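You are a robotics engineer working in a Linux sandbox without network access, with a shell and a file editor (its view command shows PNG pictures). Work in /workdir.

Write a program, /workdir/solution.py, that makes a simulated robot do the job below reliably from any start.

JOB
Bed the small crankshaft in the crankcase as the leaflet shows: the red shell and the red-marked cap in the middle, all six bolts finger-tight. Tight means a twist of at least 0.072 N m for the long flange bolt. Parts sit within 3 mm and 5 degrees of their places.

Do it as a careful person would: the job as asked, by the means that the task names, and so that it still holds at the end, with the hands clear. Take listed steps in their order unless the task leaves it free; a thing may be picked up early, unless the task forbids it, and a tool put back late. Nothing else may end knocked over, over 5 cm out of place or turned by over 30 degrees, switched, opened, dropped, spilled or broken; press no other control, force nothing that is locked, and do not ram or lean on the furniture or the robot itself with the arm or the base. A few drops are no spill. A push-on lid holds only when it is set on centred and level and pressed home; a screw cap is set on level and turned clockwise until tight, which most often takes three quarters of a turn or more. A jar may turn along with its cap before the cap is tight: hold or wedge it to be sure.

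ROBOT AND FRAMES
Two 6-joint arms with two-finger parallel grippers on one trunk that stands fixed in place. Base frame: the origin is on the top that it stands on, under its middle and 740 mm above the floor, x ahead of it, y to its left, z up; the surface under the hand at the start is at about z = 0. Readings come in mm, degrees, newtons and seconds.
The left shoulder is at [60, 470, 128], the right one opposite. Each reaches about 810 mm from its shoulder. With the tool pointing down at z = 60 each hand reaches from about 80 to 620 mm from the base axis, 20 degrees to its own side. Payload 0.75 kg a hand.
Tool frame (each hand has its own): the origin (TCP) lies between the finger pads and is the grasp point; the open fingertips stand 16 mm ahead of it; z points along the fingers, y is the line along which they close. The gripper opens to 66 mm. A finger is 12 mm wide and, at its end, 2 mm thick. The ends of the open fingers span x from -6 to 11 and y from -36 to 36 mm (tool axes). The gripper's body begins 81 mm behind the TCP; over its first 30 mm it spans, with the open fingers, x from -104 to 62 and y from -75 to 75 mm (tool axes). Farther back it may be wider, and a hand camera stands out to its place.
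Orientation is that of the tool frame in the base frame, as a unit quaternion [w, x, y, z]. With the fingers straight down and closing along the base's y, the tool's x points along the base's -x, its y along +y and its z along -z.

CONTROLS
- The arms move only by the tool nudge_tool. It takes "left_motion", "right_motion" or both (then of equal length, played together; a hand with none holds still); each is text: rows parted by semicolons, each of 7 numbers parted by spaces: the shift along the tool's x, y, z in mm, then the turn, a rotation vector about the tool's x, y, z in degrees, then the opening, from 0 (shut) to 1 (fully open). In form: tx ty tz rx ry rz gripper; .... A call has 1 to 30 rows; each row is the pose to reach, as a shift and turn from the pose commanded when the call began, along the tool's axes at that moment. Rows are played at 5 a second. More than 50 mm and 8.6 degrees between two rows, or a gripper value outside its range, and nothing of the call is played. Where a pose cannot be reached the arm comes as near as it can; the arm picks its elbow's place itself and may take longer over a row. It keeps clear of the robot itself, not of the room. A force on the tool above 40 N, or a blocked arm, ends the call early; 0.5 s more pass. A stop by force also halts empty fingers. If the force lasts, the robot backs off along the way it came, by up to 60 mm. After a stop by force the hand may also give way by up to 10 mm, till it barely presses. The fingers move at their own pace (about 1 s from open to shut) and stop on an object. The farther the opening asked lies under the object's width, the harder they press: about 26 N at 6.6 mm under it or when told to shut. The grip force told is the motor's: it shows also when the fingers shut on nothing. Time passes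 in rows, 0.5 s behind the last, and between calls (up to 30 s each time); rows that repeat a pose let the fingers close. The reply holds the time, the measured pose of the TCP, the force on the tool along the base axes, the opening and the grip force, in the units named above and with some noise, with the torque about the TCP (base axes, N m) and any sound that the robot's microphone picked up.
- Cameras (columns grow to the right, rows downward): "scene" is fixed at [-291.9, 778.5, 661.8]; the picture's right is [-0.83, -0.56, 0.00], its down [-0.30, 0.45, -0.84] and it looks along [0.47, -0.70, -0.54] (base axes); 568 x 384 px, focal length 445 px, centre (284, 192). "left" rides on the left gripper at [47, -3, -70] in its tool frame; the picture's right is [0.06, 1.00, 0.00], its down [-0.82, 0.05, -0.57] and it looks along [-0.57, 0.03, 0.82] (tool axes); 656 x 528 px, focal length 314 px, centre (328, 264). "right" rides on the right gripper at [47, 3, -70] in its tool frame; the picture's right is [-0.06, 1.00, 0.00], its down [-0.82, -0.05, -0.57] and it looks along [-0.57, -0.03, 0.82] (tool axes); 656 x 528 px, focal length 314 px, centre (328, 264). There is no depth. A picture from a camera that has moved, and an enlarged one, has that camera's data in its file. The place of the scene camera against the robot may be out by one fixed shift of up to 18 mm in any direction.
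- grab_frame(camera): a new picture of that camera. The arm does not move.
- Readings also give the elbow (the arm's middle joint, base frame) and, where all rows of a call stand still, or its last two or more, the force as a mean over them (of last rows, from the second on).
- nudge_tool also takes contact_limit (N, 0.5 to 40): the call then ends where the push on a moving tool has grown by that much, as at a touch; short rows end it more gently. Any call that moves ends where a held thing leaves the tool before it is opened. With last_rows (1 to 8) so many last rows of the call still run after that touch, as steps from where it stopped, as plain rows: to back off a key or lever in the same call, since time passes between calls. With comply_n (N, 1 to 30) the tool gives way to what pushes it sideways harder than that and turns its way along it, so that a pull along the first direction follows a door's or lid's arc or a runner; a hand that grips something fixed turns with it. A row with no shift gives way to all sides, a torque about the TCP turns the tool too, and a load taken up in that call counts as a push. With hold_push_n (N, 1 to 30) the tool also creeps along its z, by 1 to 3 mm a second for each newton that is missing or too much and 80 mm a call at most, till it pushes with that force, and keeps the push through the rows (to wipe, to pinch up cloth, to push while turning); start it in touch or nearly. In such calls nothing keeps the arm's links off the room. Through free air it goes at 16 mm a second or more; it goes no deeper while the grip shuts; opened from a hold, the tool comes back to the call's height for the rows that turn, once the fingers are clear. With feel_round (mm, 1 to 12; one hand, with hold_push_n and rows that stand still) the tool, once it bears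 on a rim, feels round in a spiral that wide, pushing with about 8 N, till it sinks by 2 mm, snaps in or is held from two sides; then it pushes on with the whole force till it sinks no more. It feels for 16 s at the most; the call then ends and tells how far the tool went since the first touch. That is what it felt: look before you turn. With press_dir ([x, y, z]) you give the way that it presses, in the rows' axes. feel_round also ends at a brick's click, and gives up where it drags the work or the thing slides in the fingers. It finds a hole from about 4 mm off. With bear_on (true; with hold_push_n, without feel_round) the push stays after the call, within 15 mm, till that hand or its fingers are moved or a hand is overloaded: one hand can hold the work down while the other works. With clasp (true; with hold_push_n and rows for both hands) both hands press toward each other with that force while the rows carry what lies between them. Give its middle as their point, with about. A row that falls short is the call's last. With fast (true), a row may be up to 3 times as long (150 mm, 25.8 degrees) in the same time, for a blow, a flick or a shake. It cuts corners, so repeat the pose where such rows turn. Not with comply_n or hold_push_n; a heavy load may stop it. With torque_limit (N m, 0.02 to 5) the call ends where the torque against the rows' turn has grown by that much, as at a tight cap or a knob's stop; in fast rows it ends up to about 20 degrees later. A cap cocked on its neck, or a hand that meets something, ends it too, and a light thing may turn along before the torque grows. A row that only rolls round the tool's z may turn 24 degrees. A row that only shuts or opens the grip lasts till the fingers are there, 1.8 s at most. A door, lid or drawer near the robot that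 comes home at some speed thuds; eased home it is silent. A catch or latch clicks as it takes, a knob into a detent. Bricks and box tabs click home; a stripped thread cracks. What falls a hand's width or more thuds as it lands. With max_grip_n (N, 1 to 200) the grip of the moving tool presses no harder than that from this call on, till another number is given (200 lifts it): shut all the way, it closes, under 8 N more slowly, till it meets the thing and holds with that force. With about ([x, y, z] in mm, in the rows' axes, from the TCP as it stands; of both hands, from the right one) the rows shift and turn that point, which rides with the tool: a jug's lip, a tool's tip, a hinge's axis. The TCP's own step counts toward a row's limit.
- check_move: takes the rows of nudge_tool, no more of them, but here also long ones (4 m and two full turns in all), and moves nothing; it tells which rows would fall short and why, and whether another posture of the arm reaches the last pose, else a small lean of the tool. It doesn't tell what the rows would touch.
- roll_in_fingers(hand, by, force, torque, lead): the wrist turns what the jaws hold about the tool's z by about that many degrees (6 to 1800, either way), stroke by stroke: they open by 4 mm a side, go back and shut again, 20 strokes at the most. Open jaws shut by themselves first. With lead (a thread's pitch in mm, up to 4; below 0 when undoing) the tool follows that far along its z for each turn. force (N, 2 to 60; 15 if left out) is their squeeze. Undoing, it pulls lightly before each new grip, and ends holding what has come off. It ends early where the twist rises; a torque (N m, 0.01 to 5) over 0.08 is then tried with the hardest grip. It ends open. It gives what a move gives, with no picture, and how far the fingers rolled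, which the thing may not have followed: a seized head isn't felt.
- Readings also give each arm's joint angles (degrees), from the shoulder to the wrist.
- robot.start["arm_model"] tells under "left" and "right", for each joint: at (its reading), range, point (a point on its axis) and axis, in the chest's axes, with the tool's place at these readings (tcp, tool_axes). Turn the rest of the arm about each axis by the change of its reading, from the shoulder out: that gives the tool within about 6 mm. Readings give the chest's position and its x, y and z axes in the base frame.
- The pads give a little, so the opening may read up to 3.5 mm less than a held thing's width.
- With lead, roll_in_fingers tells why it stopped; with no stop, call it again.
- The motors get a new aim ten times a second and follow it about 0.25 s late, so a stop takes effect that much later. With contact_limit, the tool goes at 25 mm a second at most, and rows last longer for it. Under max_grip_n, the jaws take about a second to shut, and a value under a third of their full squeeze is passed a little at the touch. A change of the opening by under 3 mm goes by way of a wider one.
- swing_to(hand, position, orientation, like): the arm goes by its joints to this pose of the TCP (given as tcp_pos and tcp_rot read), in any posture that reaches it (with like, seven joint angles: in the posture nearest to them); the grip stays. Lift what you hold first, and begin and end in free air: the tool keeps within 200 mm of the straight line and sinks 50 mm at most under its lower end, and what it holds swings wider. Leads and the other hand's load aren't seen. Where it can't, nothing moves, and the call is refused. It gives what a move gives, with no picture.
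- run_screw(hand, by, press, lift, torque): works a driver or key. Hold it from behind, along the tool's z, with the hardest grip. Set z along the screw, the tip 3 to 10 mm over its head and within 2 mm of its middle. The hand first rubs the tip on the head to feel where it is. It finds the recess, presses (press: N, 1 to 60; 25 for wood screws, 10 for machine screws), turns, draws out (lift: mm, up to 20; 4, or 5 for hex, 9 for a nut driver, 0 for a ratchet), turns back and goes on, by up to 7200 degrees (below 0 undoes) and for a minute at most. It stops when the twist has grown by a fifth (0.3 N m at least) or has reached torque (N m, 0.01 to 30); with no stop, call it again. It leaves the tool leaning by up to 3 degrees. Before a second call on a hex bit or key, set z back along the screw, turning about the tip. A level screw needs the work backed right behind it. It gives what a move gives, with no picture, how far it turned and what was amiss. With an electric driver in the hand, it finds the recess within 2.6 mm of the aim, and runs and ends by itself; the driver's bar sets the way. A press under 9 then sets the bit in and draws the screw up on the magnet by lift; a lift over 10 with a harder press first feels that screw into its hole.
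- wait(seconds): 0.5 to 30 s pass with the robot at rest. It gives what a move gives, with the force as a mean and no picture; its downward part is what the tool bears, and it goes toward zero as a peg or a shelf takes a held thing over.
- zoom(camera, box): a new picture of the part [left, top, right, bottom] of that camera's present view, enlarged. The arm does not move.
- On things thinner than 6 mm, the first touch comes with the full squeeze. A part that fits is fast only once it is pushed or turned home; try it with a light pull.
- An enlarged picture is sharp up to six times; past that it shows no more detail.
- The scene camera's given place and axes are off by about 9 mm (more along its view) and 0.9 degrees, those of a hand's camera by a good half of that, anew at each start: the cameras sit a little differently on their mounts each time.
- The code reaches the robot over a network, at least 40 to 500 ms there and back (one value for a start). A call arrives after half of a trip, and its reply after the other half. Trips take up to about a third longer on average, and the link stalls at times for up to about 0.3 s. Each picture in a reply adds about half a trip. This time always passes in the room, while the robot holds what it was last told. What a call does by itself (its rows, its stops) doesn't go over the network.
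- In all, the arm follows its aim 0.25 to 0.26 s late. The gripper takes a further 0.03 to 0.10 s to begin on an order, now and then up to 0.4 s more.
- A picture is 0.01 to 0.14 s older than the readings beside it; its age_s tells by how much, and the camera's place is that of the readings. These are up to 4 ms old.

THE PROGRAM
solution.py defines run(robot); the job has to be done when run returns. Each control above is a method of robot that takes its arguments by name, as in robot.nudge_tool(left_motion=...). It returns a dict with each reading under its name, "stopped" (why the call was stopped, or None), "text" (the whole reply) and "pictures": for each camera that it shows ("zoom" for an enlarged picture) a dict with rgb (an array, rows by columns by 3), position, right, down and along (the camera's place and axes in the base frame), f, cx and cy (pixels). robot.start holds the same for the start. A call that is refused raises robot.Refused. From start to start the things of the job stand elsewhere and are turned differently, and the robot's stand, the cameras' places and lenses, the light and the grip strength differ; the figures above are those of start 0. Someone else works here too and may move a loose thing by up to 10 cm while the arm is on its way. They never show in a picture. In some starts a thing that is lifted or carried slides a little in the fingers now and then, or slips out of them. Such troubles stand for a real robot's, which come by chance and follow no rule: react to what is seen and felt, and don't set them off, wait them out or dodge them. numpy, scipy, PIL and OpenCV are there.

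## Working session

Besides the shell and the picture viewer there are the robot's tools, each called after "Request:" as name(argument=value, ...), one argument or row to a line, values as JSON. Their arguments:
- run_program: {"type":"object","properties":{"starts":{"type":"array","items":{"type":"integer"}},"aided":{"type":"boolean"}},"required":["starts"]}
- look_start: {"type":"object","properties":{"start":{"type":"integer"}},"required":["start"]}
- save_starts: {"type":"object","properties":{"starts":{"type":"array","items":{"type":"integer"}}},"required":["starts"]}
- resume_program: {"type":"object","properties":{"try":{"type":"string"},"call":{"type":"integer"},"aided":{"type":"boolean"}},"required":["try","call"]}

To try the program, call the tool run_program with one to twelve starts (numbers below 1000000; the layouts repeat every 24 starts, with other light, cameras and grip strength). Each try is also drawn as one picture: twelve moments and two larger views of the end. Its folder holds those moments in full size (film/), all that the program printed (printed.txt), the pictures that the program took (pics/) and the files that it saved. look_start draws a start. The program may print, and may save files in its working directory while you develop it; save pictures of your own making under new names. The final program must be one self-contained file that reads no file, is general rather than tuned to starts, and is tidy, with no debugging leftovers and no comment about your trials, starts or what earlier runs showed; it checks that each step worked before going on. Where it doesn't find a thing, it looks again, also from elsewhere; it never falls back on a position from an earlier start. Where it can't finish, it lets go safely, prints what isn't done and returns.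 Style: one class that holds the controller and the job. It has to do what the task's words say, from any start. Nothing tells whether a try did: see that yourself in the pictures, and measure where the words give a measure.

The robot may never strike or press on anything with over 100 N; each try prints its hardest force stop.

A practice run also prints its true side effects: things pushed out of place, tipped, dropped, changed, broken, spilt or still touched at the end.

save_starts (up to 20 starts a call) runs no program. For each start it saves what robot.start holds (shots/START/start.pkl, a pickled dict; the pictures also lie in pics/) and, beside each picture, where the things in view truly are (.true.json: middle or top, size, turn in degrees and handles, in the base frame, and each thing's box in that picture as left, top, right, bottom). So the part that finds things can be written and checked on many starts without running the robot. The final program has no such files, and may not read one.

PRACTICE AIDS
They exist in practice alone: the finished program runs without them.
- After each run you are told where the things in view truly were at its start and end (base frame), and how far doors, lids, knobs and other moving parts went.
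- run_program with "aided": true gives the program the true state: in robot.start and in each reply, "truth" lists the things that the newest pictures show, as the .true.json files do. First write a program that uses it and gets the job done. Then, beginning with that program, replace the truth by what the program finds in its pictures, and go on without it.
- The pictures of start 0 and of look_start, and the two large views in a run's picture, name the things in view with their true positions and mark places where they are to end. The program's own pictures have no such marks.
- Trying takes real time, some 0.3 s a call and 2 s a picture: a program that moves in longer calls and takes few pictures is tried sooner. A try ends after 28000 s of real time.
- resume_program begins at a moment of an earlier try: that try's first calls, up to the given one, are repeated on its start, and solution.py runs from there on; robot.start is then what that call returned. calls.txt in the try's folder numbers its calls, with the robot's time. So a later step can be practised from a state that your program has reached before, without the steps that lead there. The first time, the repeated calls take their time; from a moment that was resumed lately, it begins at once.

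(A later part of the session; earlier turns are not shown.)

```bash
cd /workdir && cat src/p3_models.py src/p4_search.py
```

```text
# ---------------------------------------------------------------- the parts
# All frames have y along the crankshaft and z up. The crankcase's origin is the middle of the
# middle bearing, on the parting plane; the flywheel end is -y and the label lies at -x.

SADDLES = (-66.0, 0.0, 66.0)
BOLT_X = 26.5
CASE_HOLES = np.array([(x, y, 0) for y in SADDLES for x in (-BOLT_X, BOLT_X)]
                      + [(x, y, 0) for y in (-66, -33, 0, 33, 66) for x in (-54.5, 54.5)], float)


def crankcase_shape():
    edges = [arc(hole, 4.0 if index < 6 else 2.5, cue=DARK) for index, hole in enumerate(CASE_HOLES)]
    solids = []
    for y in SADDLES:
        half = 9 if y else 11
        edges += [arc((0, y + side * half, 0), 17, X, -Z, (5, 175), step=2.5) for side in (-1, 1)]
        for s in (-1, 1):
            solids += [box((s * 36.3, s * 50.2), (y - half, y + half), (-1, 5)),
                       box((s * 17, s * 44), (y - half, y + half), (-30, 0))]
            edges += [line((s * 18, y + side * half, 0), (s * 35, y + side * half, 0), step=2) for side in (-1, 1)]
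    for s in (-1, 1):
        solids.append(box((s * 44, s * 59), (-75, 75), (-6, 0)))
        edges.append(line((s * 59, -70, 0), (s * 59, 70, 0), step=3))
        edges += [line((s * 44, side * 13, 0), (s * 44, side * 55, 0), step=2.5) for side in (-1, 1)]
    return shape(edges, solids)


def outline(half_x, half_y, height, corner=5):
    """The top rim of a holder's plate."""
    return [edge for s in (-1, 1) for edge in (
        line((s * half_x, corner - half_y, height), (s * half_x, half_y - corner, height), s * X, cue=BRIGHT, step=2.5),
        line((corner - half_x, s * half_y, height), (half_x - corner, s * half_y, height), s * Y, cue=BRIGHT, step=2.5))]


def shell_shape(half):
    """The origin is on the axis; the open side is up."""
    edges = []
    for s in (-1, 1):
        edges += [arc((0, s * half, 0), 15.2, X, -Z, (3, 177), -s * Y, WARM, s * Y),
                  arc((0, s * half, 0), 15.35, X, -Z, (3, 177), s * Y, WARM),
                  line((s * 15.2, 1 - half, 0), (s * 15.2, half - 1, 0), s * X, cue=WARM, step=1),
                  line((s * 17, 1 - half, 0), (s * 17, half - 1, 0))]
    solids = [solid([(r * np.cos(b), y, -r * np.sin(b)) for r in (15.6, 17) for y in (-half, half)
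                     for b in np.radians(np.clip((a - 4, a + 26), 0, 180))]) for a in np.arange(0, 180, 22.5)]
    return shape(edges, solids)


def shell_holder_shape():
    solids = [box((-21, 21), (y - 5.5, y + 5.5), (7, 13)) for y in (-52, 0, 52)]
    solids += [box((s * 16, s * 21), (y - 5.5, y + 5.5), (7, 24.5)) for y in (-52, 0, 52) for s in (-1, 1)]
    return shape(outline(26, 72, 7), solids)


def crankshaft_shape():
    """The origin is the middle of the middle journal; the flange is at -y, the keyway on top."""
    edges, solids, rounds = [], [], []
    corner, tangent = 57.7, 72.4
    for s in (-1, 1):
        pin = -s * X
        flank = np.cos(np.radians(tangent)) * pin + np.sin(np.radians(tangent)) * Z
        profile = [31 * (np.sin(a) * Z - np.cos(a) * pin) for a in np.radians(np.linspace(-corner, corner, 9))]
        profile += [15 * pin + 15.5 * (np.sin(a) * Z + np.cos(a) * pin)
                    for a in np.radians(np.linspace(-tangent, tangent, 9))]
        for inner, outer in ((11.5, 20.5), (46.5, 55.4)):
            solids.append(solid([point + s * y * Y for point in profile for y in (inner + 0.5, outer - 0.5)]))
            edges.append(line(profile[8] + s * (inner + 1) * Y, profile[8] + s * (outer - 1) * Y))
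            for y, chamfer in ((inner, 1), (inner + 1, 0), (outer - 1, 0), (outer, 1)):
                edges += [arc(s * y * Y, 31 - chamfer, -pin, Z, (2 - corner, corner - 2), step=2),
                          arc(s * y * Y + 15 * pin, 15.5 - chamfer, pin, Z, (-tangent, tangent), step=2),
                          line(s * y * Y + profile[8] - chamfer * flank,
                               s * y * Y + 15 * pin + (15.5 - chamfer) * flank, step=2)]
        rounds += [(15 * pin + s * 20.5 * Y, 15 * pin + s * 46.5 * Y, 12, ANY), (s * 55.4 * Y, s * 78 * Y, 15, ANY)]
    rounds += [(-11.5 * Y, 11.5 * Y, 15, ANY), (-78 * Y, -85 * Y, 22.5, ANY), (78 * Y, 104 * Y, 11, ANY)]
    for start, end, radius, _ in rounds:
        solids.append(rod(start, end, radius, 16))
        edges += [arc(start, radius, X, Z, step=2), arc(end, radius, X, Z, step=2)]
    return shape(edges, solids, rounds)


def cap_shape(half, marked):
    """The origin is on the bearing's axis, in the face that the cap stands on."""
    arch = half - 0.8
    edges = []
    solids = [solid([(s * x, t * arch, z) for s in (-1, 1) for t in (-1, 1)
                     for x, z in ((18.8, 14), (18.8, 24.7), (6, 28.5))])]
    for s in (-1, 1):
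        solids += [box((s * 16, s * 36), (-half, half), (0, 14)), box((s * 18.8, s * 36), (-half, half), (0, 27.6))]
        for inset, z in ((0.55, 28), (0, 27.45)):
            edges += [line((s * x, 2 - half, z), (s * x, half - 2, z)) for x in (36 - inset, 18.7 + inset)]
            edges += [line((s * 20.5, t * (half - inset), z), (s * 34, t * (half - inset), z)) for t in (-1, 1)]
        edges += [arc((s * BOLT_X, 0, 28), 5, step=0.9), arc((s * BOLT_X, 0, 27.5), 4.5, cue=DARK, step=0.9),
                  line((s * 36, 2 - half, 0), (s * 36, half - 2, 0), facing=s * X),
                  line((-6, s * arch, 28.5), (6, s * arch, 28.5)),
                  arc((0, s * half, 0), 15.15, X, Z, (10, 170), s * Y, step=2)]
        for t in (-1, 1):
            edges += [line((s * 20, t * half, 0), (s * 34, t * half, 0), facing=t * Y),
                      line((s * 17.8, t * arch, 25), (s * 6, t * arch, 28.5)),
                      line((s * 35.5, t * (half - 0.3), 2), (s * 35.5, t * (half - 0.3), 26), facing=s * X, step=2.5)]
        if marked:
            edges += [line((s * 7, -4.5, 28.6), (s * 7, 4.5, 28.6), s * X, cue=WARM),
                      line((-4, s * 7.5, 28.6), (4, s * 7.5, 28.6), s * Y, cue=WARM)]
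    return shape(edges, solids)


def bolt_shape():
    """The origin is under the flange; two flats of the head face along y."""
    angle = np.radians(np.arange(7) * 60)
    corners = np.c_[np.cos(angle), np.sin(angle), 0 * angle] / np.cos(np.pi / 6)
    edges = [line(flat * a + z * Z, flat * b + z * Z, unit(a + b), facing * unit(a + b), step=1)
             for a, b in zip(corners, corners[1:]) for flat, z, facing in ((6.5, 1.4, 1), (6.5, 9.2, 0), (5.87, 10.45, 0))]
    edges += [arc(0.5 * Z, 8.3, cue=DARK, step=1), arc(1.4 * Z, 7.55, step=1), arc(-39.5 * Z, 3.4, cue=DARK, step=0.7)]
    solids = [solid([flat * corner + z * Z for corner in corners[:6] for flat, z in ((6.5, 1.4), (6.5, 9.2), (5.87, 10.45))]),
              rod(0 * Z, 0.9 * Z, 8.5, 20), rod(-39 * Z, 0 * Z, 3.6)]
    return shape(edges, solids, [(-38.5 * Z, -14 * Z, 4.0, DARK)])


def finger_shape(gap):
    """Both fingers in the tool frame: the outline that the hand's camera sees."""
    edges, solids = [], []
    for s, y, thick in ((-1, gap / 2 - 0.07, 1.76), (1, gap / 2 - 0.07, 1.53)):
        def corner(near, outer, back):
            return (7.8 + 0.2 * back if near else -2.1 - 0.36 * back,
                    s * (y + thick + 0.445 * back if outer else y + 0.1 * back), 16 - back)
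        edges += [line(corner(1, 0, 0), corner(0, 0, 0), -s * Y, cue=DARK, step=0.7),
                  line(corner(1, 0, 0), corner(1, 1, 0), Z, cue=DARK, step=0.4),
                  line(corner(1, 1, 1), corner(1, 1, 30), s * Y, cue=DARK, step=1),
                  line(corner(0, 0, 1), corner(0, 0, 35), -s * Y, cue=DARK, step=1)]
        solids += [solid([corner(near, outer, back) for near in (0, 1) for outer in (0, 1) for back in (0, 85)]),
                   box((0, 22), (s * (y + 8), s * (y + 60)), (-65, -32))]
    return {**shape(edges), "hiders": {"solids": solids, "margin": -0.8}}


def combine(members):
    """One model of several, each given with its pose."""
    edges, solids, rounds = [], [], []
    for model, place in members:
        turned = model["edges"][:, :12].reshape(-1, 4, 3) @ place[:3, :3].T
        turned[:, 0] += place[:3, 3]
        edges.append(np.c_[turned.reshape(-1, 12), model["edges"][:, 12]])
        solids += [planes @ inv(place) for planes in model["solids"]]
        rounds += [(apply(place, start), apply(place, end), *rest) for start, end, *rest in model["rounds"]]
    return shape(edges, solids, rounds)


CASE = crankcase_shape()
CASE_HEIGHT = 72.0
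CAP_HEIGHT = 28.0
SHAPES = {"crankcase": CASE, "red shell": shell_shape(10.8), "copper shell": shell_shape(8.8), "crankshaft": crankshaft_shape(),
          "wide cap": cap_shape(10.5, True), "narrow cap": cap_shape(8.5, False), "bolt": bolt_shape(),
          "shell holder": shell_holder_shape(),
          "crankshaft holder": shape(outline(36, 85, 7)),
          "bolt holder": shape(outline(42, 66, 30), [box((-42, 42), (-66, 66), (0, 30))])}
CONTENTS = {"shell holder": [("copper shell", shift(0, y, 30)) for y in (-52, 0, 52)],
            "crankshaft holder": [("crankshaft", shift(z=42))],
            "bolt holder": [("bolt", shift(x, y, 44)) for x in (-23, 23) for y in (-46, 0, 46)]}
FOOTPRINTS = {"crankcase": (80, 113), "mast": (50, 50), "shell holder": (26, 72), "crankshaft holder": (36, 104),
              "bolt holder": (42, 66), "wide cap": (36, 11), "narrow cap": (36, 9)}
ON_THE_BENCH = ("shell holder", "bolt holder", "wide cap", "narrow cap", "narrow cap", "crankshaft holder")

# Where the fingertips take each part and how wide it reads there, its weight (N), the turn after which it
# looks the same, the room that the fingers get round it and how far above its seat it is looked at.
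HANDLING = {kind: dict(zip(("tips", "width", "weight", "period", "room", "hover"), row)) for kind, *row in (
    ("red shell", (0, 0, -17.5), 21.0, 0.0, 180, 14, 28),
    ("copper shell", (0, 0, -17.5), 16.8, 0.0, 180, 14, 28),
    ("crankshaft", (0, 0, 10), 41.0, 13.0, 360, 12, 45),
    ("wide cap", (0, 0, 23.5), 21.4, 2.2, 180, 6, 38),
    ("narrow cap", (0, 0, 23.5), 17.2, 1.8, 180, 6, 38),
    ("bolt", (-2.8, 0, 4), 12.0, 0.0, 60, 11, 39))}
BOLT_PROUD = 8.0
BOLT_PITCH = 1.25


# ---------------------------------------------------------------- finding things in a picture

def plan_view(picture, camera, height, centre, half, scale):
    """The picture laid onto a level plane: colours, what it covers, and x and y of its pixels."""
    steps = np.arange(-half, half, 1 / scale)
    xs, ys = np.meshgrid(centre[0] + steps, centre[1] + steps)
    seen = apply(inv(camera), np.dstack([xs, ys, np.full_like(xs, height)]))
    pixels = project(picture, seen)
    smooth = cv2.GaussianBlur(picture["rgb"].astype(np.float32), (0, 0), 0.6)
    colours = cv2.remap(smooth, pixels.astype(np.float32), None, cv2.INTER_LINEAR, borderMode=cv2.BORDER_REPLICATE)
    return colours, in_frame(picture, pixels, 1) & (seen[..., 2] > 20), xs, ys


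def dark_spots(picture, camera, height, centre, half, radius, least=0.22):
    """Round dark spots of about this radius on a level plane: rows of x, y, z and contrast."""
    scale = 6 / radius
    colours, covered, xs, ys = plan_view(picture, camera, height, centre, half, scale)
    light = colours.max(2)
    inner, near = cv2.GaussianBlur(light, (0, 0), 2.2), cv2.GaussianBlur(light, (0, 0), 1.0)
    ring = np.sort([np.roll(near, (round(8.6 * np.sin(a)), round(8.6 * np.cos(a))), (0, 1))
                    for a in np.arange(12) * np.pi / 6], axis=0)
    contrast = np.where(covered, (ring[1] + ring[5] - 2 * inner) / (ring[1] + ring[5] + 16), 0)
    contrast = cv2.GaussianBlur(np.where(ring[1] > 1.15 * inner, contrast, 0).astype(np.float32), (0, 0), 1.2)
    peaks = (contrast == ndimage.maximum_filter(contrast, 11)) & (contrast > least)
    spots = np.c_[xs[peaks], ys[peaks], np.full(peaks.sum(), height), contrast[peaks]]
    return spots[np.argsort(-spots[:, 3])]


def fit_points(picture, points, pixels, place, spread, tolerances):
    """Draws model points onto the nearest of the pixels; gives the pose and how many matched."""
    prior, stiff, close = place.copy(), np.diag(1 / np.array(spread, float) ** 2), []
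    for tolerance in tolerances:
        seen = apply(place, points)
        gaps = (pixels[None] - project(picture, seen)[:, None]) * seen[:, 2, None, None] / picture["f"]
        nearest = np.linalg.norm(gaps, axis=2).argmin(1)
        gaps = gaps[np.arange(len(points)), nearest]
        close = np.linalg.norm(gaps, axis=1) < tolerance
        if close.sum() < 2:
            break
        jacobian = np.vstack([edge_jacobian(picture, points[close], place, np.tile(axis, (close.sum(), 1)), seen[close])
                              * seen[close, 2:] / picture["f"] for axis in np.eye(2)])
        place = place @ twist(np.linalg.solve(jacobian.T @ jacobian + stiff, jacobian.T @ gaps[close].T.ravel()
                                              - stiff @ untwist(inv(prior) @ place)))
    return place, int(np.sum(close))


def find_crankcase(picture, camera, others):
    """The crankcase's pose in the camera's frame, from its holes; either end may come first."""
    large = dark_spots(picture, camera, 70, (150, 0), 190, 4.0)[:16]
    small = dark_spots(picture, camera, 70, (150, 0), 190, 2.5, 0.15)[:40]
    pixels = project(picture, apply(inv(camera), np.vstack([large, small])[:, :3]))
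    trials = []
    for a, b in itertools.combinations(large[:, :3], 2):
        size = np.linalg.norm(a - b) / (2 * BOLT_X)
        if 0.75 < size < 1.3:
            for y in SADDLES:
                place = inv(camera) @ pose((a + b) / 2, rot(Z * heading(b - a)))
                place[:3, 3] /= size
                trials.append(fit_points(picture, CASE_HOLES, pixels, place @ shift(y=-y),
                                         (20, 20, 20, 4, 4, 5), (7, 7, 5, 4, 3, 2, 1.5)))
    fits = [fit_model([picture], CASE, place, (5, 5, 8, 3, 3, 3), 2.0, others)
            for place, count in sorted(trials, key=lambda trial: -trial[1])[:4] if count >= 6]
    fits = [fit for fit in fits if fit[1] > 0.6 and fit[2] > 200]
    return max(fits, key=lambda fit: fit[1] * fit[2]) if fits else None


def direction_maps(picture, shrink):
    """For eight directions, how strongly an edge across that direction shows near each pixel."""
    maps = picture.setdefault("maps", {})
    if shrink not in maps:
        small = cv2.resize(picture["rgb"].astype(np.float32), None, fx=1 / shrink, fy=1 / shrink,
                           interpolation=cv2.INTER_AREA)
        tone = np.sqrt(cv2.GaussianBlur(small, (0, 0), 0.6) + 4)
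        across, down = (cv2.Sobel(tone, -1, *order) / 4 for order in ((1, 0), (0, 1)))
        whole = np.sqrt((across ** 2 + down ** 2).mean(2)) + 1e-6
        layers = []
        for angle in np.arange(8) * np.pi / 8:
            along = np.sqrt(((across * np.cos(angle) + down * np.sin(angle)) ** 2).mean(2))
            layer = ((along / whole) ** 8 * whole ** 2 / (whole ** 2 + 0.5)).astype(np.float32)
            layers.append(cv2.GaussianBlur(cv2.dilate(layer, np.ones((2, 2))), (0, 0), 0.9))
        maps[shrink] = np.array(layers) - 0.8 * np.mean(layers, axis=0)
    return maps[shrink]


def sweep(picture, model, places, offsets, others=(), step=2.0, count=3):
    """The poses whose edges lie best on the picture's, among the places moved by each of the offsets.

    All is in the camera's frame; step is the offsets' spacing."""
    scale = picture["f"] / max(places[0][2, 3], 50)
    shrink = max(1, int(round(scale * step / 2.6)))
    maps, found = direction_maps(picture, shrink), []
    for place in places:
        edges = visible_edges(picture, model, place, others, 300)
        if len(edges) < 12:
            continue
        _, normals, seen = edge_geometry(picture, edges, place)
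        layers = np.round(np.arctan2(normals[:, 1], normals[:, 0]) * 8 / np.pi).astype(int) % 8
        pixels = ((project(picture, seen + offsets[:, None]) + 0.5) / shrink + 0.5).astype(int)
        pixels = np.clip(pixels, 0, np.array(maps.shape[:0:-1]) - 1)
        scores = maps[layers, pixels[..., 1], pixels[..., 0]].mean(1)
        found.append((scores.max(), pose(offsets[scores.argmax()]) @ place))
    return sorted(found, key=lambda entry: -entry[0])[:count]


def grid(first, second, half, step):
    """Offsets in the plane of two directions."""
    steps = np.arange(-half, half + step / 2, step)
    return np.array([a * first + b * second for a in steps for b in steps])


def clutter(picture, points):
    """For points in the camera's frame: 1 where the picture shows a thing, 0 on the blue bench, else 0.5."""
    if "clutter" not in picture:
        smooth = cv2.GaussianBlur(picture["rgb"].astype(np.float32), (0, 0), 1.5) + 8
        blue = np.log(smooth[..., 2] / smooth[..., 0])
        picture["clutter"] = blue < 0.5 * np.percentile(blue, 75)
    pixels = project(picture, points)
    inside = in_frame(picture, pixels, 0)
    pixels = pixels.astype(int) * inside[..., None]
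    return np.where(inside, picture["clutter"][pixels[..., 1], pixels[..., 0]], 0.5)


def scan(picture, model, period, rest=np.eye(4), cell=90.0):
    """Fits (share of edges, pose) of a model that rests anywhere on the bench in view, best first."""
    seen = inv(picture["camera"])
    points = model["edges"][::len(model["edges"]) // 24, :3]
    middle, radius = points.mean(0), np.linalg.norm(points - points.mean(0), axis=1).max()
    core, ring = middle + 0.7 * (points - middle), middle + (points - middle) * (1.3 + 12 / radius)
    step = max(3.0, radius / 22)
    offsets, found = grid(seen[:3, 0], seen[:3, 1], cell / 2, step), []
    for corner in grid(X, Y, 3 * cell, cell) + picture["camera"][:3, 3] * (1, 1, 0):
        near = offsets[clutter(picture, apply(seen @ pose(corner) @ rest, middle) + offsets) == 1]
        for yaw in np.arange(0, period, period / round(period * max(radius, 30) / step / 200)) if len(near) else ():
            place = seen @ pose(corner, rot(Z * yaw)) @ rest
            fitting = near[clutter(picture, apply(place, core) + near[:, None]).mean(1) > 0.8]
            fitting = fitting[clutter(picture, apply(place, ring) + fitting[:, None]).mean(1) < 0.7]
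            if len(fitting):
                found += sweep(picture, model, [place], fitting, step=step)
    fits = []
    for _, place in sorted(found, key=lambda entry: -entry[0]):
        if len(fits) < 8 and sum(np.linalg.norm((place - tried)[:3, 3]) < 15 for *_, tried in fits) < 3:
            fitted, share, count, _ = fit_model([picture], model, place, (4, 4, 2, 0.3, 0.3, 5), 3.5, [picture["fingers"]])
            whole = len(visible_edges({**picture, "f": 1.0}, model, fitted))
            fits.append((share * min(1.0, count / (0.75 * whole + 1)), picture["camera"] @ fitted, place))
    return sorted((fit[:2] for fit in fits), key=lambda fit: -fit[0])


def redness(picture, point):
    """About 1 where a point (base frame) shows red, about 0 on copper or steel."""
    column, row = np.maximum(project(picture, apply(inv(picture["camera"]), point)), 2).astype(int)
    patch = picture["rgb"][row - 2:row + 3, column - 2:column + 3].reshape(-1, 3)
    red, green, blue = np.log(np.median(patch, axis=0) + 4) if len(patch) else (0, 0, 0)
    return red - 2 * green + blue


def read_label(picture, centre):
    """Which way along y the arrow of a label points (its spaces lie toward that end); 0 without a label."""
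    colours, covered, xs, _ = plan_view(picture, picture["camera"], centre[2], centre, 33, 5)
    light = colours.mean(2)
    paper = cv2.morphologyEx(light, cv2.MORPH_CLOSE, np.ones((11, 11)))
    ink = (light < 0.7 * paper) & covered & (np.abs(xs - centre[0]) < 4.5)
    rows = np.flatnonzero(ink.sum(1) > 1)
    if len(rows) < 120:
        return 0
    spaces = rows[np.argsort(-np.diff(rows))[:2]]
    return np.sign(spaces.mean() - (rows[0] + rows[-1]) / 2)
```

```bash
cd /workdir && cat src/p5_arm.py src/p6_control.py
```

```text
# ---------------------------------------------------------------- the arms
# Joint angles: waist, shoulder, elbow, forearm roll, wrist bend, wrist roll.

HANDS = ("left", "right")
SIDE = {"left": 1, "right": -1}
SHOULDER = {hand: np.array((60.0, 470.0 * SIDE[hand], 128.0)) for hand in HANDS}
JOINT_SIGNS = {"left": np.array((-1, 1, 1, -1, 1, -1)), "right": np.ones(6)}
LINKS = (((0, 0, 0), Z), ((0, 0, 0), Y), ((59.5, 0, 300), Y), ((0, 0, 300), Z), ((0, 0, 0), Y), ((0, 0, 0), Z))
UPPER_ARM, FOREARM, WRIST_TO_TOOL = np.hypot(59.5, 300), 300.0, 200.0
LONGEST_REACH = 592.0
FULL_GAP = 66.0
TRAVEL_HEIGHT = 192.0
FINGERTIP = np.array((2.8, 0.0, 16.0))


def joint_frames(hand, joints):
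    frames = [pose(SHOULDER[hand])]
    for (link, axis), angle in zip(LINKS, joints):
        frames.append(frames[-1] @ pose(link, rot(axis * angle)))
    return frames[1:]


def tool_pose(hand, joints):
    return joint_frames(hand, joints)[-1] @ shift(z=WRIST_TO_TOOL)


def tool_jacobian(hand, joints):
    """Shift and turn of the tool, along the base axes, for a degree of each joint."""
    frames = joint_frames(hand, joints)
    tool = apply(frames[-1], WRIST_TO_TOOL * Z)
    axes = [frame[:3, :3] @ axis for frame, (_, axis) in zip(frames, LINKS)]
    return np.array([np.r_[np.radians(np.cross(axis, tool - frame[:3, 3])), axis]
                     for frame, axis in zip(frames, axes)]).T


def to_wrist(hand, tool):
    return apply(tool, -WRIST_TO_TOOL * Z) - SHOULDER[hand]


def joints_for(hand, tool):
    wrist = to_wrist(hand, tool)
    bend = np.arccos(np.clip((wrist @ wrist - UPPER_ARM ** 2 - FOREARM ** 2) / (2 * UPPER_ARM * FOREARM), -1, 1))
    crook = np.arccos(300 / UPPER_ARM)
    shoulder = (np.arctan2(np.hypot(*wrist[:2]), wrist[2]) - crook
                - np.arctan2(FOREARM * np.sin(bend), UPPER_ARM + FOREARM * np.cos(bend)))
    arm = np.r_[heading(wrist), np.degrees((shoulder, bend + crook))]
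    rest = (rot(Z * arm[0]) @ rot(Y * (arm[1] + arm[2]))).T @ tool[:3, :3]
    return np.r_[arm, Rotation.from_matrix(rest).as_euler("ZYZ", degrees=True)]


def within_reach(hand, tool):
    joints = joints_for(hand, tool)
    return (np.linalg.norm(to_wrist(hand, tool)) < LONGEST_REACH and joints[2] < 174
            and abs(joints[3]) < 100 and 15 < joints[4] < 120 and abs(joints[5]) < 166)


def sag_and_friction(hand, joints, load=0.0):
    """How far gravity pulls each joint past its aim, and how far friction lets it trail; load in N."""
    out = np.hypot(*(joint_frames(hand, joints)[-1][:2, 3] - SHOULDER[hand][:2]))
    loaded = -0.0146 * load * tool_jacobian(hand, joints)[2] * (0, 1, 1, 0, 0, 0)
    return (np.array((0, 0.0032 * out - 0.42, 0.5, 0, 0, 0)) + loaded,
            np.array((0.28, 0.22 + 0.0007 * out, 0.38, 0.14, 0.1, 0.21)) + np.abs(loaded) * (0, 0.37, 0.09, 0, 0, 0))


def pointing_down(position, yaw=0.0, pitch=0.0):
    """At yaw 0 the camera is on the robot's side of the fingers; a pitch turns it further down."""
    return pose(position, rot(Z * yaw) @ rot(Y * (180 + pitch)))


def gripping(tips, yaw=0.0):
    """The tool's pose, pointing down, with its fingertips at this point."""
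    return pointing_down(tips, yaw) @ pose(-FINGERTIP)


def upright(place):
    return pose(place[:3, 3], rot(Z * heading(place[:3, 0])))


def at_height(place, height):
    return shift(z=height - place[2, 3]) @ place


def leaned(hand, tool):
    """The pose, leant about the fingertips just enough for the arm to reach it."""
    tips = apply(tool, FINGERTIP)
    axis = unit(np.cross(Z, SHOULDER[hand] - tips))
    options = (pose(tips, rot(axis * angle)) @ pose(-tips) @ tool for angle in np.arange(0, 40, 0.25))
    return next((option for option in options if np.linalg.norm(to_wrist(hand, option)) < LONGEST_REACH), tool)


def pose_error(wanted, actual):
    return np.r_[wanted[:3, 3] - actual[:3, 3], rotvec(wanted[:3, :3] @ actual[:3, :3].T)]


def camera_reading(picture):
    axes = np.stack([picture["right"], picture["down"], picture["along"]], axis=1)
    return pose(picture["position"], Rotation.from_matrix(axes).as_matrix())


def as_rows(steps, opening):
    return "; ".join(" ".join(f"{value:.3f}" for value in (*step, opening)) for step in steps)


class Assembler:
    """Drives both arms through the job. Poses are true ones, in the base frame, unless called read."""

    def __init__(self, robot):
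        self.robot = robot
        self.reading = robot.start
        self.aim = {hand: self.read_pose(hand) for hand in HANDS}
        self.opening = {hand: 1.0 for hand in HANDS}
        self.load = {hand: 0.0 for hand in HANDS}
        self.extra_push = {hand: np.zeros((2, 6)) for hand in HANDS}
        self.offsets = {hand: np.zeros(6) for hand in HANDS}
        self.read_mount = {hand: inv(self.read_pose(hand)) @ camera_reading(robot.start["pictures"][hand])
                           for hand in HANDS}
        self.finger_mount, self.mount = dict(self.read_mount), dict(self.read_mount)
        self.plain_view = {hand: robot.start["pictures"][hand] for hand in HANDS}
        self.case = None
        self.case_views = []
        self.things = []
        self.crankcase = None

    # ------------------------------------------------------------ readings

    def call(self, control, **arguments):
        reply = getattr(self.robot, control)(**arguments)
        if "left_tcp_pos" in reply:
            self.reading = reply
        return reply

    def read_pose(self, hand):
        w, x, y, z = self.reading[hand + "_tcp_rot"]
        return pose(self.reading[hand + "_tcp_pos"], Rotation.from_quat((x, y, z, w)).as_matrix())

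    def read_joints(self, hand):
        """The joint readings, sharpened by the reading of the tool's pose."""
        joints = np.delete(self.reading[hand + "_joint angles"], 2) * JOINT_SIGNS[hand]
        weights = np.array((0.4, 0.4, 0.4, 0.6, 0.6, 0.6))
        jacobian = tool_jacobian(hand, joints) * weights[:, None]
        error = pose_error(self.read_pose(hand), tool_pose(hand, joints)) * weights
        return joints + np.linalg.solve(jacobian.T @ jacobian + np.eye(6), jacobian.T @ error)

    def tool(self, hand):
        return tool_pose(hand, self.read_joints(hand) + self.offsets[hand])

    def gap(self, hand):
        return self.reading[hand + "_finger_gap"]

    # ------------------------------------------------------------ motion

    def play(self, hand, aims, **options):
        """Plays read poses as rows; tells whether all of them ran."""
        rows, last = [], self.aim[hand]
        for aim in aims:
            step = untwist(inv(last) @ aim)
            longest_turn = 8 if np.abs(step[:5]).max() > 1e-6 else 23
            count = int(max(np.linalg.norm(step[:3]) / 46, np.linalg.norm(step[3:]) / longest_turn)) + 1
            rows += [last @ twist(step * (index + 1) / count) for index in range(count)]
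            last = aim
        while rows:
            steps = [untwist(inv(self.aim[hand]) @ row) for row in rows[:30]]
            count = next((index for index, step in enumerate(steps) if np.linalg.norm(step[3:]) > 156), len(steps))
            reply = self.call("nudge_tool", **{hand + "_motion": as_rows(steps[:count], self.opening[hand])}, **options)
            if reply["stopped"] or "out of reach" in reply["text"]:
                joints = self.read_joints(hand)
                self.aim[hand] = tool_pose(hand, joints - sag_and_friction(hand, joints, self.load[hand])[0])
                return False
            self.aim[hand], rows = rows[count - 1], rows[count:]
        return True

    def aim_for(self, hand, joints, push=np.zeros(6)):
        """The read pose that holds the joints here, or pushes them (-1..1) just through their friction."""
        sag, friction = sag_and_friction(hand, joints, self.load[hand])
        backward, forward = self.extra_push[hand]
        return tool_pose(hand, joints - sag + (forward - backward) / 2 + push * (friction + (forward + backward) / 2))

    def move(self, hand, target, pace=22.0, **options):
        """Takes the tool along a straight line, at about pace mm a row."""
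        start, here = self.tool(hand), self.read_joints(hand)
        there = joints_for(hand, target) - self.offsets[hand]
        count = int(max(np.linalg.norm(target[:3, 3] - start[:3, 3]) / pace, np.abs(there - here)[3:].max() / 6)) + 1
        path = [here]
        for share in np.arange(1, count + 1) / count:
            share -= 0.7 * np.sin(2 * np.pi * share) / (2 * np.pi)
            between = tool_pose(hand, here + share * (there - here) + self.offsets[hand])
            between[:3, 3] = start[:3, 3] + share * (target[:3, 3] - start[:3, 3])
            path.append(joints_for(hand, between) - self.offsets[hand])
        pushes = np.tanh(np.diff(path, axis=0) * count / 0.08)
        aims = [self.aim_for(hand, joints, push) for joints, push in zip(path[1:], pushes)]
        return self.play(hand, [self.aim_for(hand, here, pushes[0])] + aims + [aims[-1], self.aim_for(hand, there)],
                         **options)

    def travel(self, hand, target):
        """Goes up, across and down to the target, with the other hand out of the way."""
        other = HANDS[hand == "left"]
        if self.tool(other)[1, 3] * SIDE[other] < 270:
            self.park(other)
        here = self.tool(hand)
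        stops = [target]
        if np.linalg.norm((target - here)[:2, 3]) > 8 or np.linalg.norm(pose_error(target, here)[3:]) > 15:
            stops = [at_height(stop, TRAVEL_HEIGHT) for stop in (here, target) if stop[2, 3] < TRAVEL_HEIGHT - 5] + stops
        return all(self.move(hand, leaned(hand, stop)) for stop in stops)

    def park(self, hand):
        here = self.tool(hand)
        if here[2, 3] < TRAVEL_HEIGHT - 5:
            self.move(hand, leaned(hand, at_height(here, TRAVEL_HEIGHT)))
        self.move(hand, pointing_down((150, 300 * SIDE[hand], 240)))

    def clear(self, hand, target):
        """Whether the arm gets down to this pose without meeting the robot, by its readings and in truth."""
        if not within_reach(hand, target):
            return False
        here, there = self.read_joints(hand), joints_for(hand, target)
        path = [at_height(tool_pose(hand, here + share * (there - here)), 215) for share in (0.33, 0.67, 1)]
        rows = [np.zeros(6)]
        for stop in [leaned(hand, stop) for stop in path] + [target, tool_pose(hand, there - self.offsets[hand])]:
            row = untwist(inv(self.aim[hand]) @ stop)
            other_way = row[3:] - 360 * unit(row[3:])
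            row[3:] = min(row[3:], other_way, key=lambda vector: np.linalg.norm(vector - rows[-1][3:]))
            rows.append(row)
        return "fall short" not in self.call("check_move", **{hand + "_motion": as_rows(rows[1:], 1)})["text"]

    def settle(self, hand, target, across=0.35, height=0.8, angle=0.5, tries=30):
        """Works the joints through their friction in short pulses until the tool rests at the target."""
        there = joints_for(hand, target) - self.offsets[hand]
        tolerance = np.r_[np.broadcast_to(across, 2), height, np.broadcast_to(angle, 3)]
        lever = np.abs(tool_jacobian(hand, there) / tolerance[:, None]).max(0)
        friction = sag_and_friction(hand, there, self.load[hand])[1]
        for _ in range(tries):
            if (np.abs(pose_error(target, self.tool(hand))) < tolerance).all():
                return True
            here = self.read_joints(hand)
            push = np.where(np.abs(there - here) * lever > 0.4, np.sign(there - here), 0)
            goal = np.where(push, there, here)
            pulse = self.aim_for(hand, goal, push)
            if not self.play(hand, [pulse, pulse, self.aim_for(hand, goal)]):
                return False
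            reached = self.read_joints(hand)
            short = np.clip(0.5 * (goal - reached) * push, -0.4 * friction, 0.4 * friction)
            short += 0.12 * friction * ((reached - here) * push < 0.03)
            self.extra_push[hand] = np.clip(self.extra_push[hand] + short * np.stack([push < 0, push > 0]),
                                            -2 * friction, 2.5 * friction)
        return False

    def bear(self, hand, load):
        """Takes up a weight (N) where the tool stands; a negative one presses straight down."""
        here = self.read_joints(hand)
        aims = []
        for self.load[hand] in np.linspace(self.load[hand], load, 4)[1:]:
            aims.append(self.aim_for(hand, here))
        return self.play(hand, aims)

    def restore_aim(self, hand):
        """Gives the arm a known aim again, after a call that left it unknown. For free air only."""
        joints = self.read_joints(hand)
        aim = tool_pose(hand, joints - sag_and_friction(hand, joints, self.load[hand])[0])
        x, y, z, w = Rotation.from_matrix(aim[:3, :3]).as_quat()
        self.call("swing_to", hand=hand, position=aim[:3, 3].tolist(), orientation=[w, x, y, z],
                  like=list(self.reading[hand + "_joint angles"]))
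        self.aim[hand], self.extra_push[hand] = aim, np.zeros((2, 6))

    def set_fingers(self, hand, gap, **options):
        self.opening[hand] = float(np.clip(gap / FULL_GAP, 0, 1))
        self.play(hand, [self.aim[hand]] * 3, **options)

    # ------------------------------------------------------------ pictures

    def look(self, hand, points=None):
        """A picture from the resting hand, enlarged to hold the points; "camera" is its true pose."""
        self.call("wait", seconds=0.6)
        if points is None:
            picture = self.call("grab_frame", camera=hand)["pictures"][hand]
        else:
            plain = self.plain_view[hand]
            size = np.array(plain["rgb"].shape[1::-1], float)
            pixels = np.clip(project(plain, apply(inv(self.tool(hand) @ self.mount[hand]), points)), 0, size)
            half = size / 2 * np.clip((np.ptp(pixels, axis=0) / size).max(), 0.25, 1)
            centre = np.clip((pixels.min(0) + pixels.max(0)) / 2, half, size - half)
            frame = [int(edge) for edge in (*(centre - half), *(centre + half))]
            picture = self.call("zoom", camera=hand, box=frame)["pictures"]["zoom"]
        picture = dict(picture, hand=hand, gap=self.gap(hand))
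        picture["joints"] = joints_for(hand, camera_reading(picture) @ inv(self.read_mount[hand]))
        self.orient(picture)
        return picture

    def orient(self, picture):
        hand = picture["hand"]
        picture["tool"] = tool_pose(hand, picture["joints"] + self.offsets[hand])
        picture["camera"] = picture["tool"] @ self.mount[hand]
        picture["fingers"] = (finger_shape(picture["gap"])["hiders"], inv(self.mount[hand]))

    # ------------------------------------------------------------ calibration

    def find_fingers(self, hand):
        """Measures where the camera sits on the hand, from the fingers that it sees."""
        self.set_fingers(hand, 30)
        picture = self.look(hand, apply(self.tool(hand), [(22, y, z) for y in (-38, 38) for z in (-25, 55)]))
        fingers, nominal = finger_shape(picture["gap"]), inv(self.read_mount[hand])
        fits = [fit_model([picture], fingers, nominal @ shift(x, y), (5, 5, 5, 0.3, 0.3, 0.3), 4.0, prior=nominal)
                for x in (-6, 0, 6) for y in (-6, 0, 6)]
        place, share = max(fits, key=lambda fit: fit[1])[:2]
        self.set_fingers(hand, FULL_GAP)
        if share > 0.7:
            self.finger_mount[hand] = self.mount[hand] = inv(place)
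        return share > 0.7

    def learn_offsets(self):
        """Solves for the crankcase's pose and the errors of joints and mounts that explain all views of it."""
        def unpack(unknown):
            errors = dict(zip(HANDS, unknown[4:].reshape(2, 12)))
            return (pose(unknown[:3], rot(Z * unknown[3])), {hand: errors[hand][:6] for hand in HANDS},
                    {hand: pose(FINGERTIP) @ twist(errors[hand][6:]) @ pose(-FINGERTIP) @ self.finger_mount[hand]
                     for hand in HANDS})

        def misfit(unknown):
            case, offsets, mount = unpack(unknown)
            errors = [untwist(inv(tool_pose(hand, joints + offsets[hand]) @ mount[hand] @ seen) @ case)
                      / (0.6, 0.6, 0.7, 0.2, 0.25, 0.15) for hand, joints, seen in self.case_views]
            spread = (0.7, 0.7, 0.7, 4, 4, 4, 0.5, 0.1, 0.7, 0.5, 0.5, 0.2)
            return np.r_[np.ravel(errors), (unknown[4:].reshape(2, 12) / spread).ravel(), (unknown[2] - CASE_HEIGHT) / 0.3]

        start = np.r_[self.case[:3, 3], heading(self.case[:3, 0]),
                      np.ravel([np.r_[self.offsets[hand], np.zeros(6)] for hand in HANDS])]
        self.case, self.offsets, self.mount = unpack(least_squares(misfit, start, loss="soft_l1", f_scale=2.0).x)

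    def view_crankcase(self, hand, target):
        """Looks at the crankcase from this pose and learns from it; tells whether it was seen."""
        self.move(hand, target)
        known = any(view[0] == hand for view in self.case_views)
        corners = [(x, y, 0) for x in (-75, 75) for y in (-95, 95)]
        picture = self.look(hand, apply(self.case, corners) if known else None)
        fit = None
        if known:
            fit = fit_model([picture], CASE, inv(picture["camera"]) @ self.case, (5, 5, 5, 2, 2, 2), 5.0,
                            [picture["fingers"]])
        if fit is None or fit[1] < 0.7 or fit[2] < 200:
            fit = find_crankcase(picture, picture["camera"], [picture["fingers"]])
        if fit is None:
            return False
        seen = fit[0]
        if (picture["camera"] @ seen)[:3, 0] @ (X if self.case is None else self.case[:3, 0]) < 0:
            seen = seen @ turn(z=180)
        if self.case is None:
            self.case = picture["camera"] @ seen
        self.case_views.append((hand, picture["joints"], seen))
        self.learn_offsets()
        return True

    def calibrate(self, hand):
        side = SIDE[hand]
        any(self.find_fingers(hand) for _ in range(3))
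        for x, y, yaw in ((90, 150, -30), (100, 100, 0), (150, 200, -70)):
            if self.view_crankcase(hand, pointing_down((x, y * side, 235), yaw * side)):
                break
        for x, y, z, yaw in ((-25, 70, 110, -30), (0, 90, 100, -80), (-35, 20, 100, 0), (-30, -20, 70, 35),
                             (0, 10, 65, 0), (35, 70, 90, -120)):
            target = pointing_down(self.case[:3, 3] + (x, y * side, z), yaw * side)
            while np.linalg.norm(to_wrist(hand, target)) > LONGEST_REACH - 15:
                target[1, 3] += 5 * side
            self.view_crankcase(hand, target)
        self.park(hand)
```

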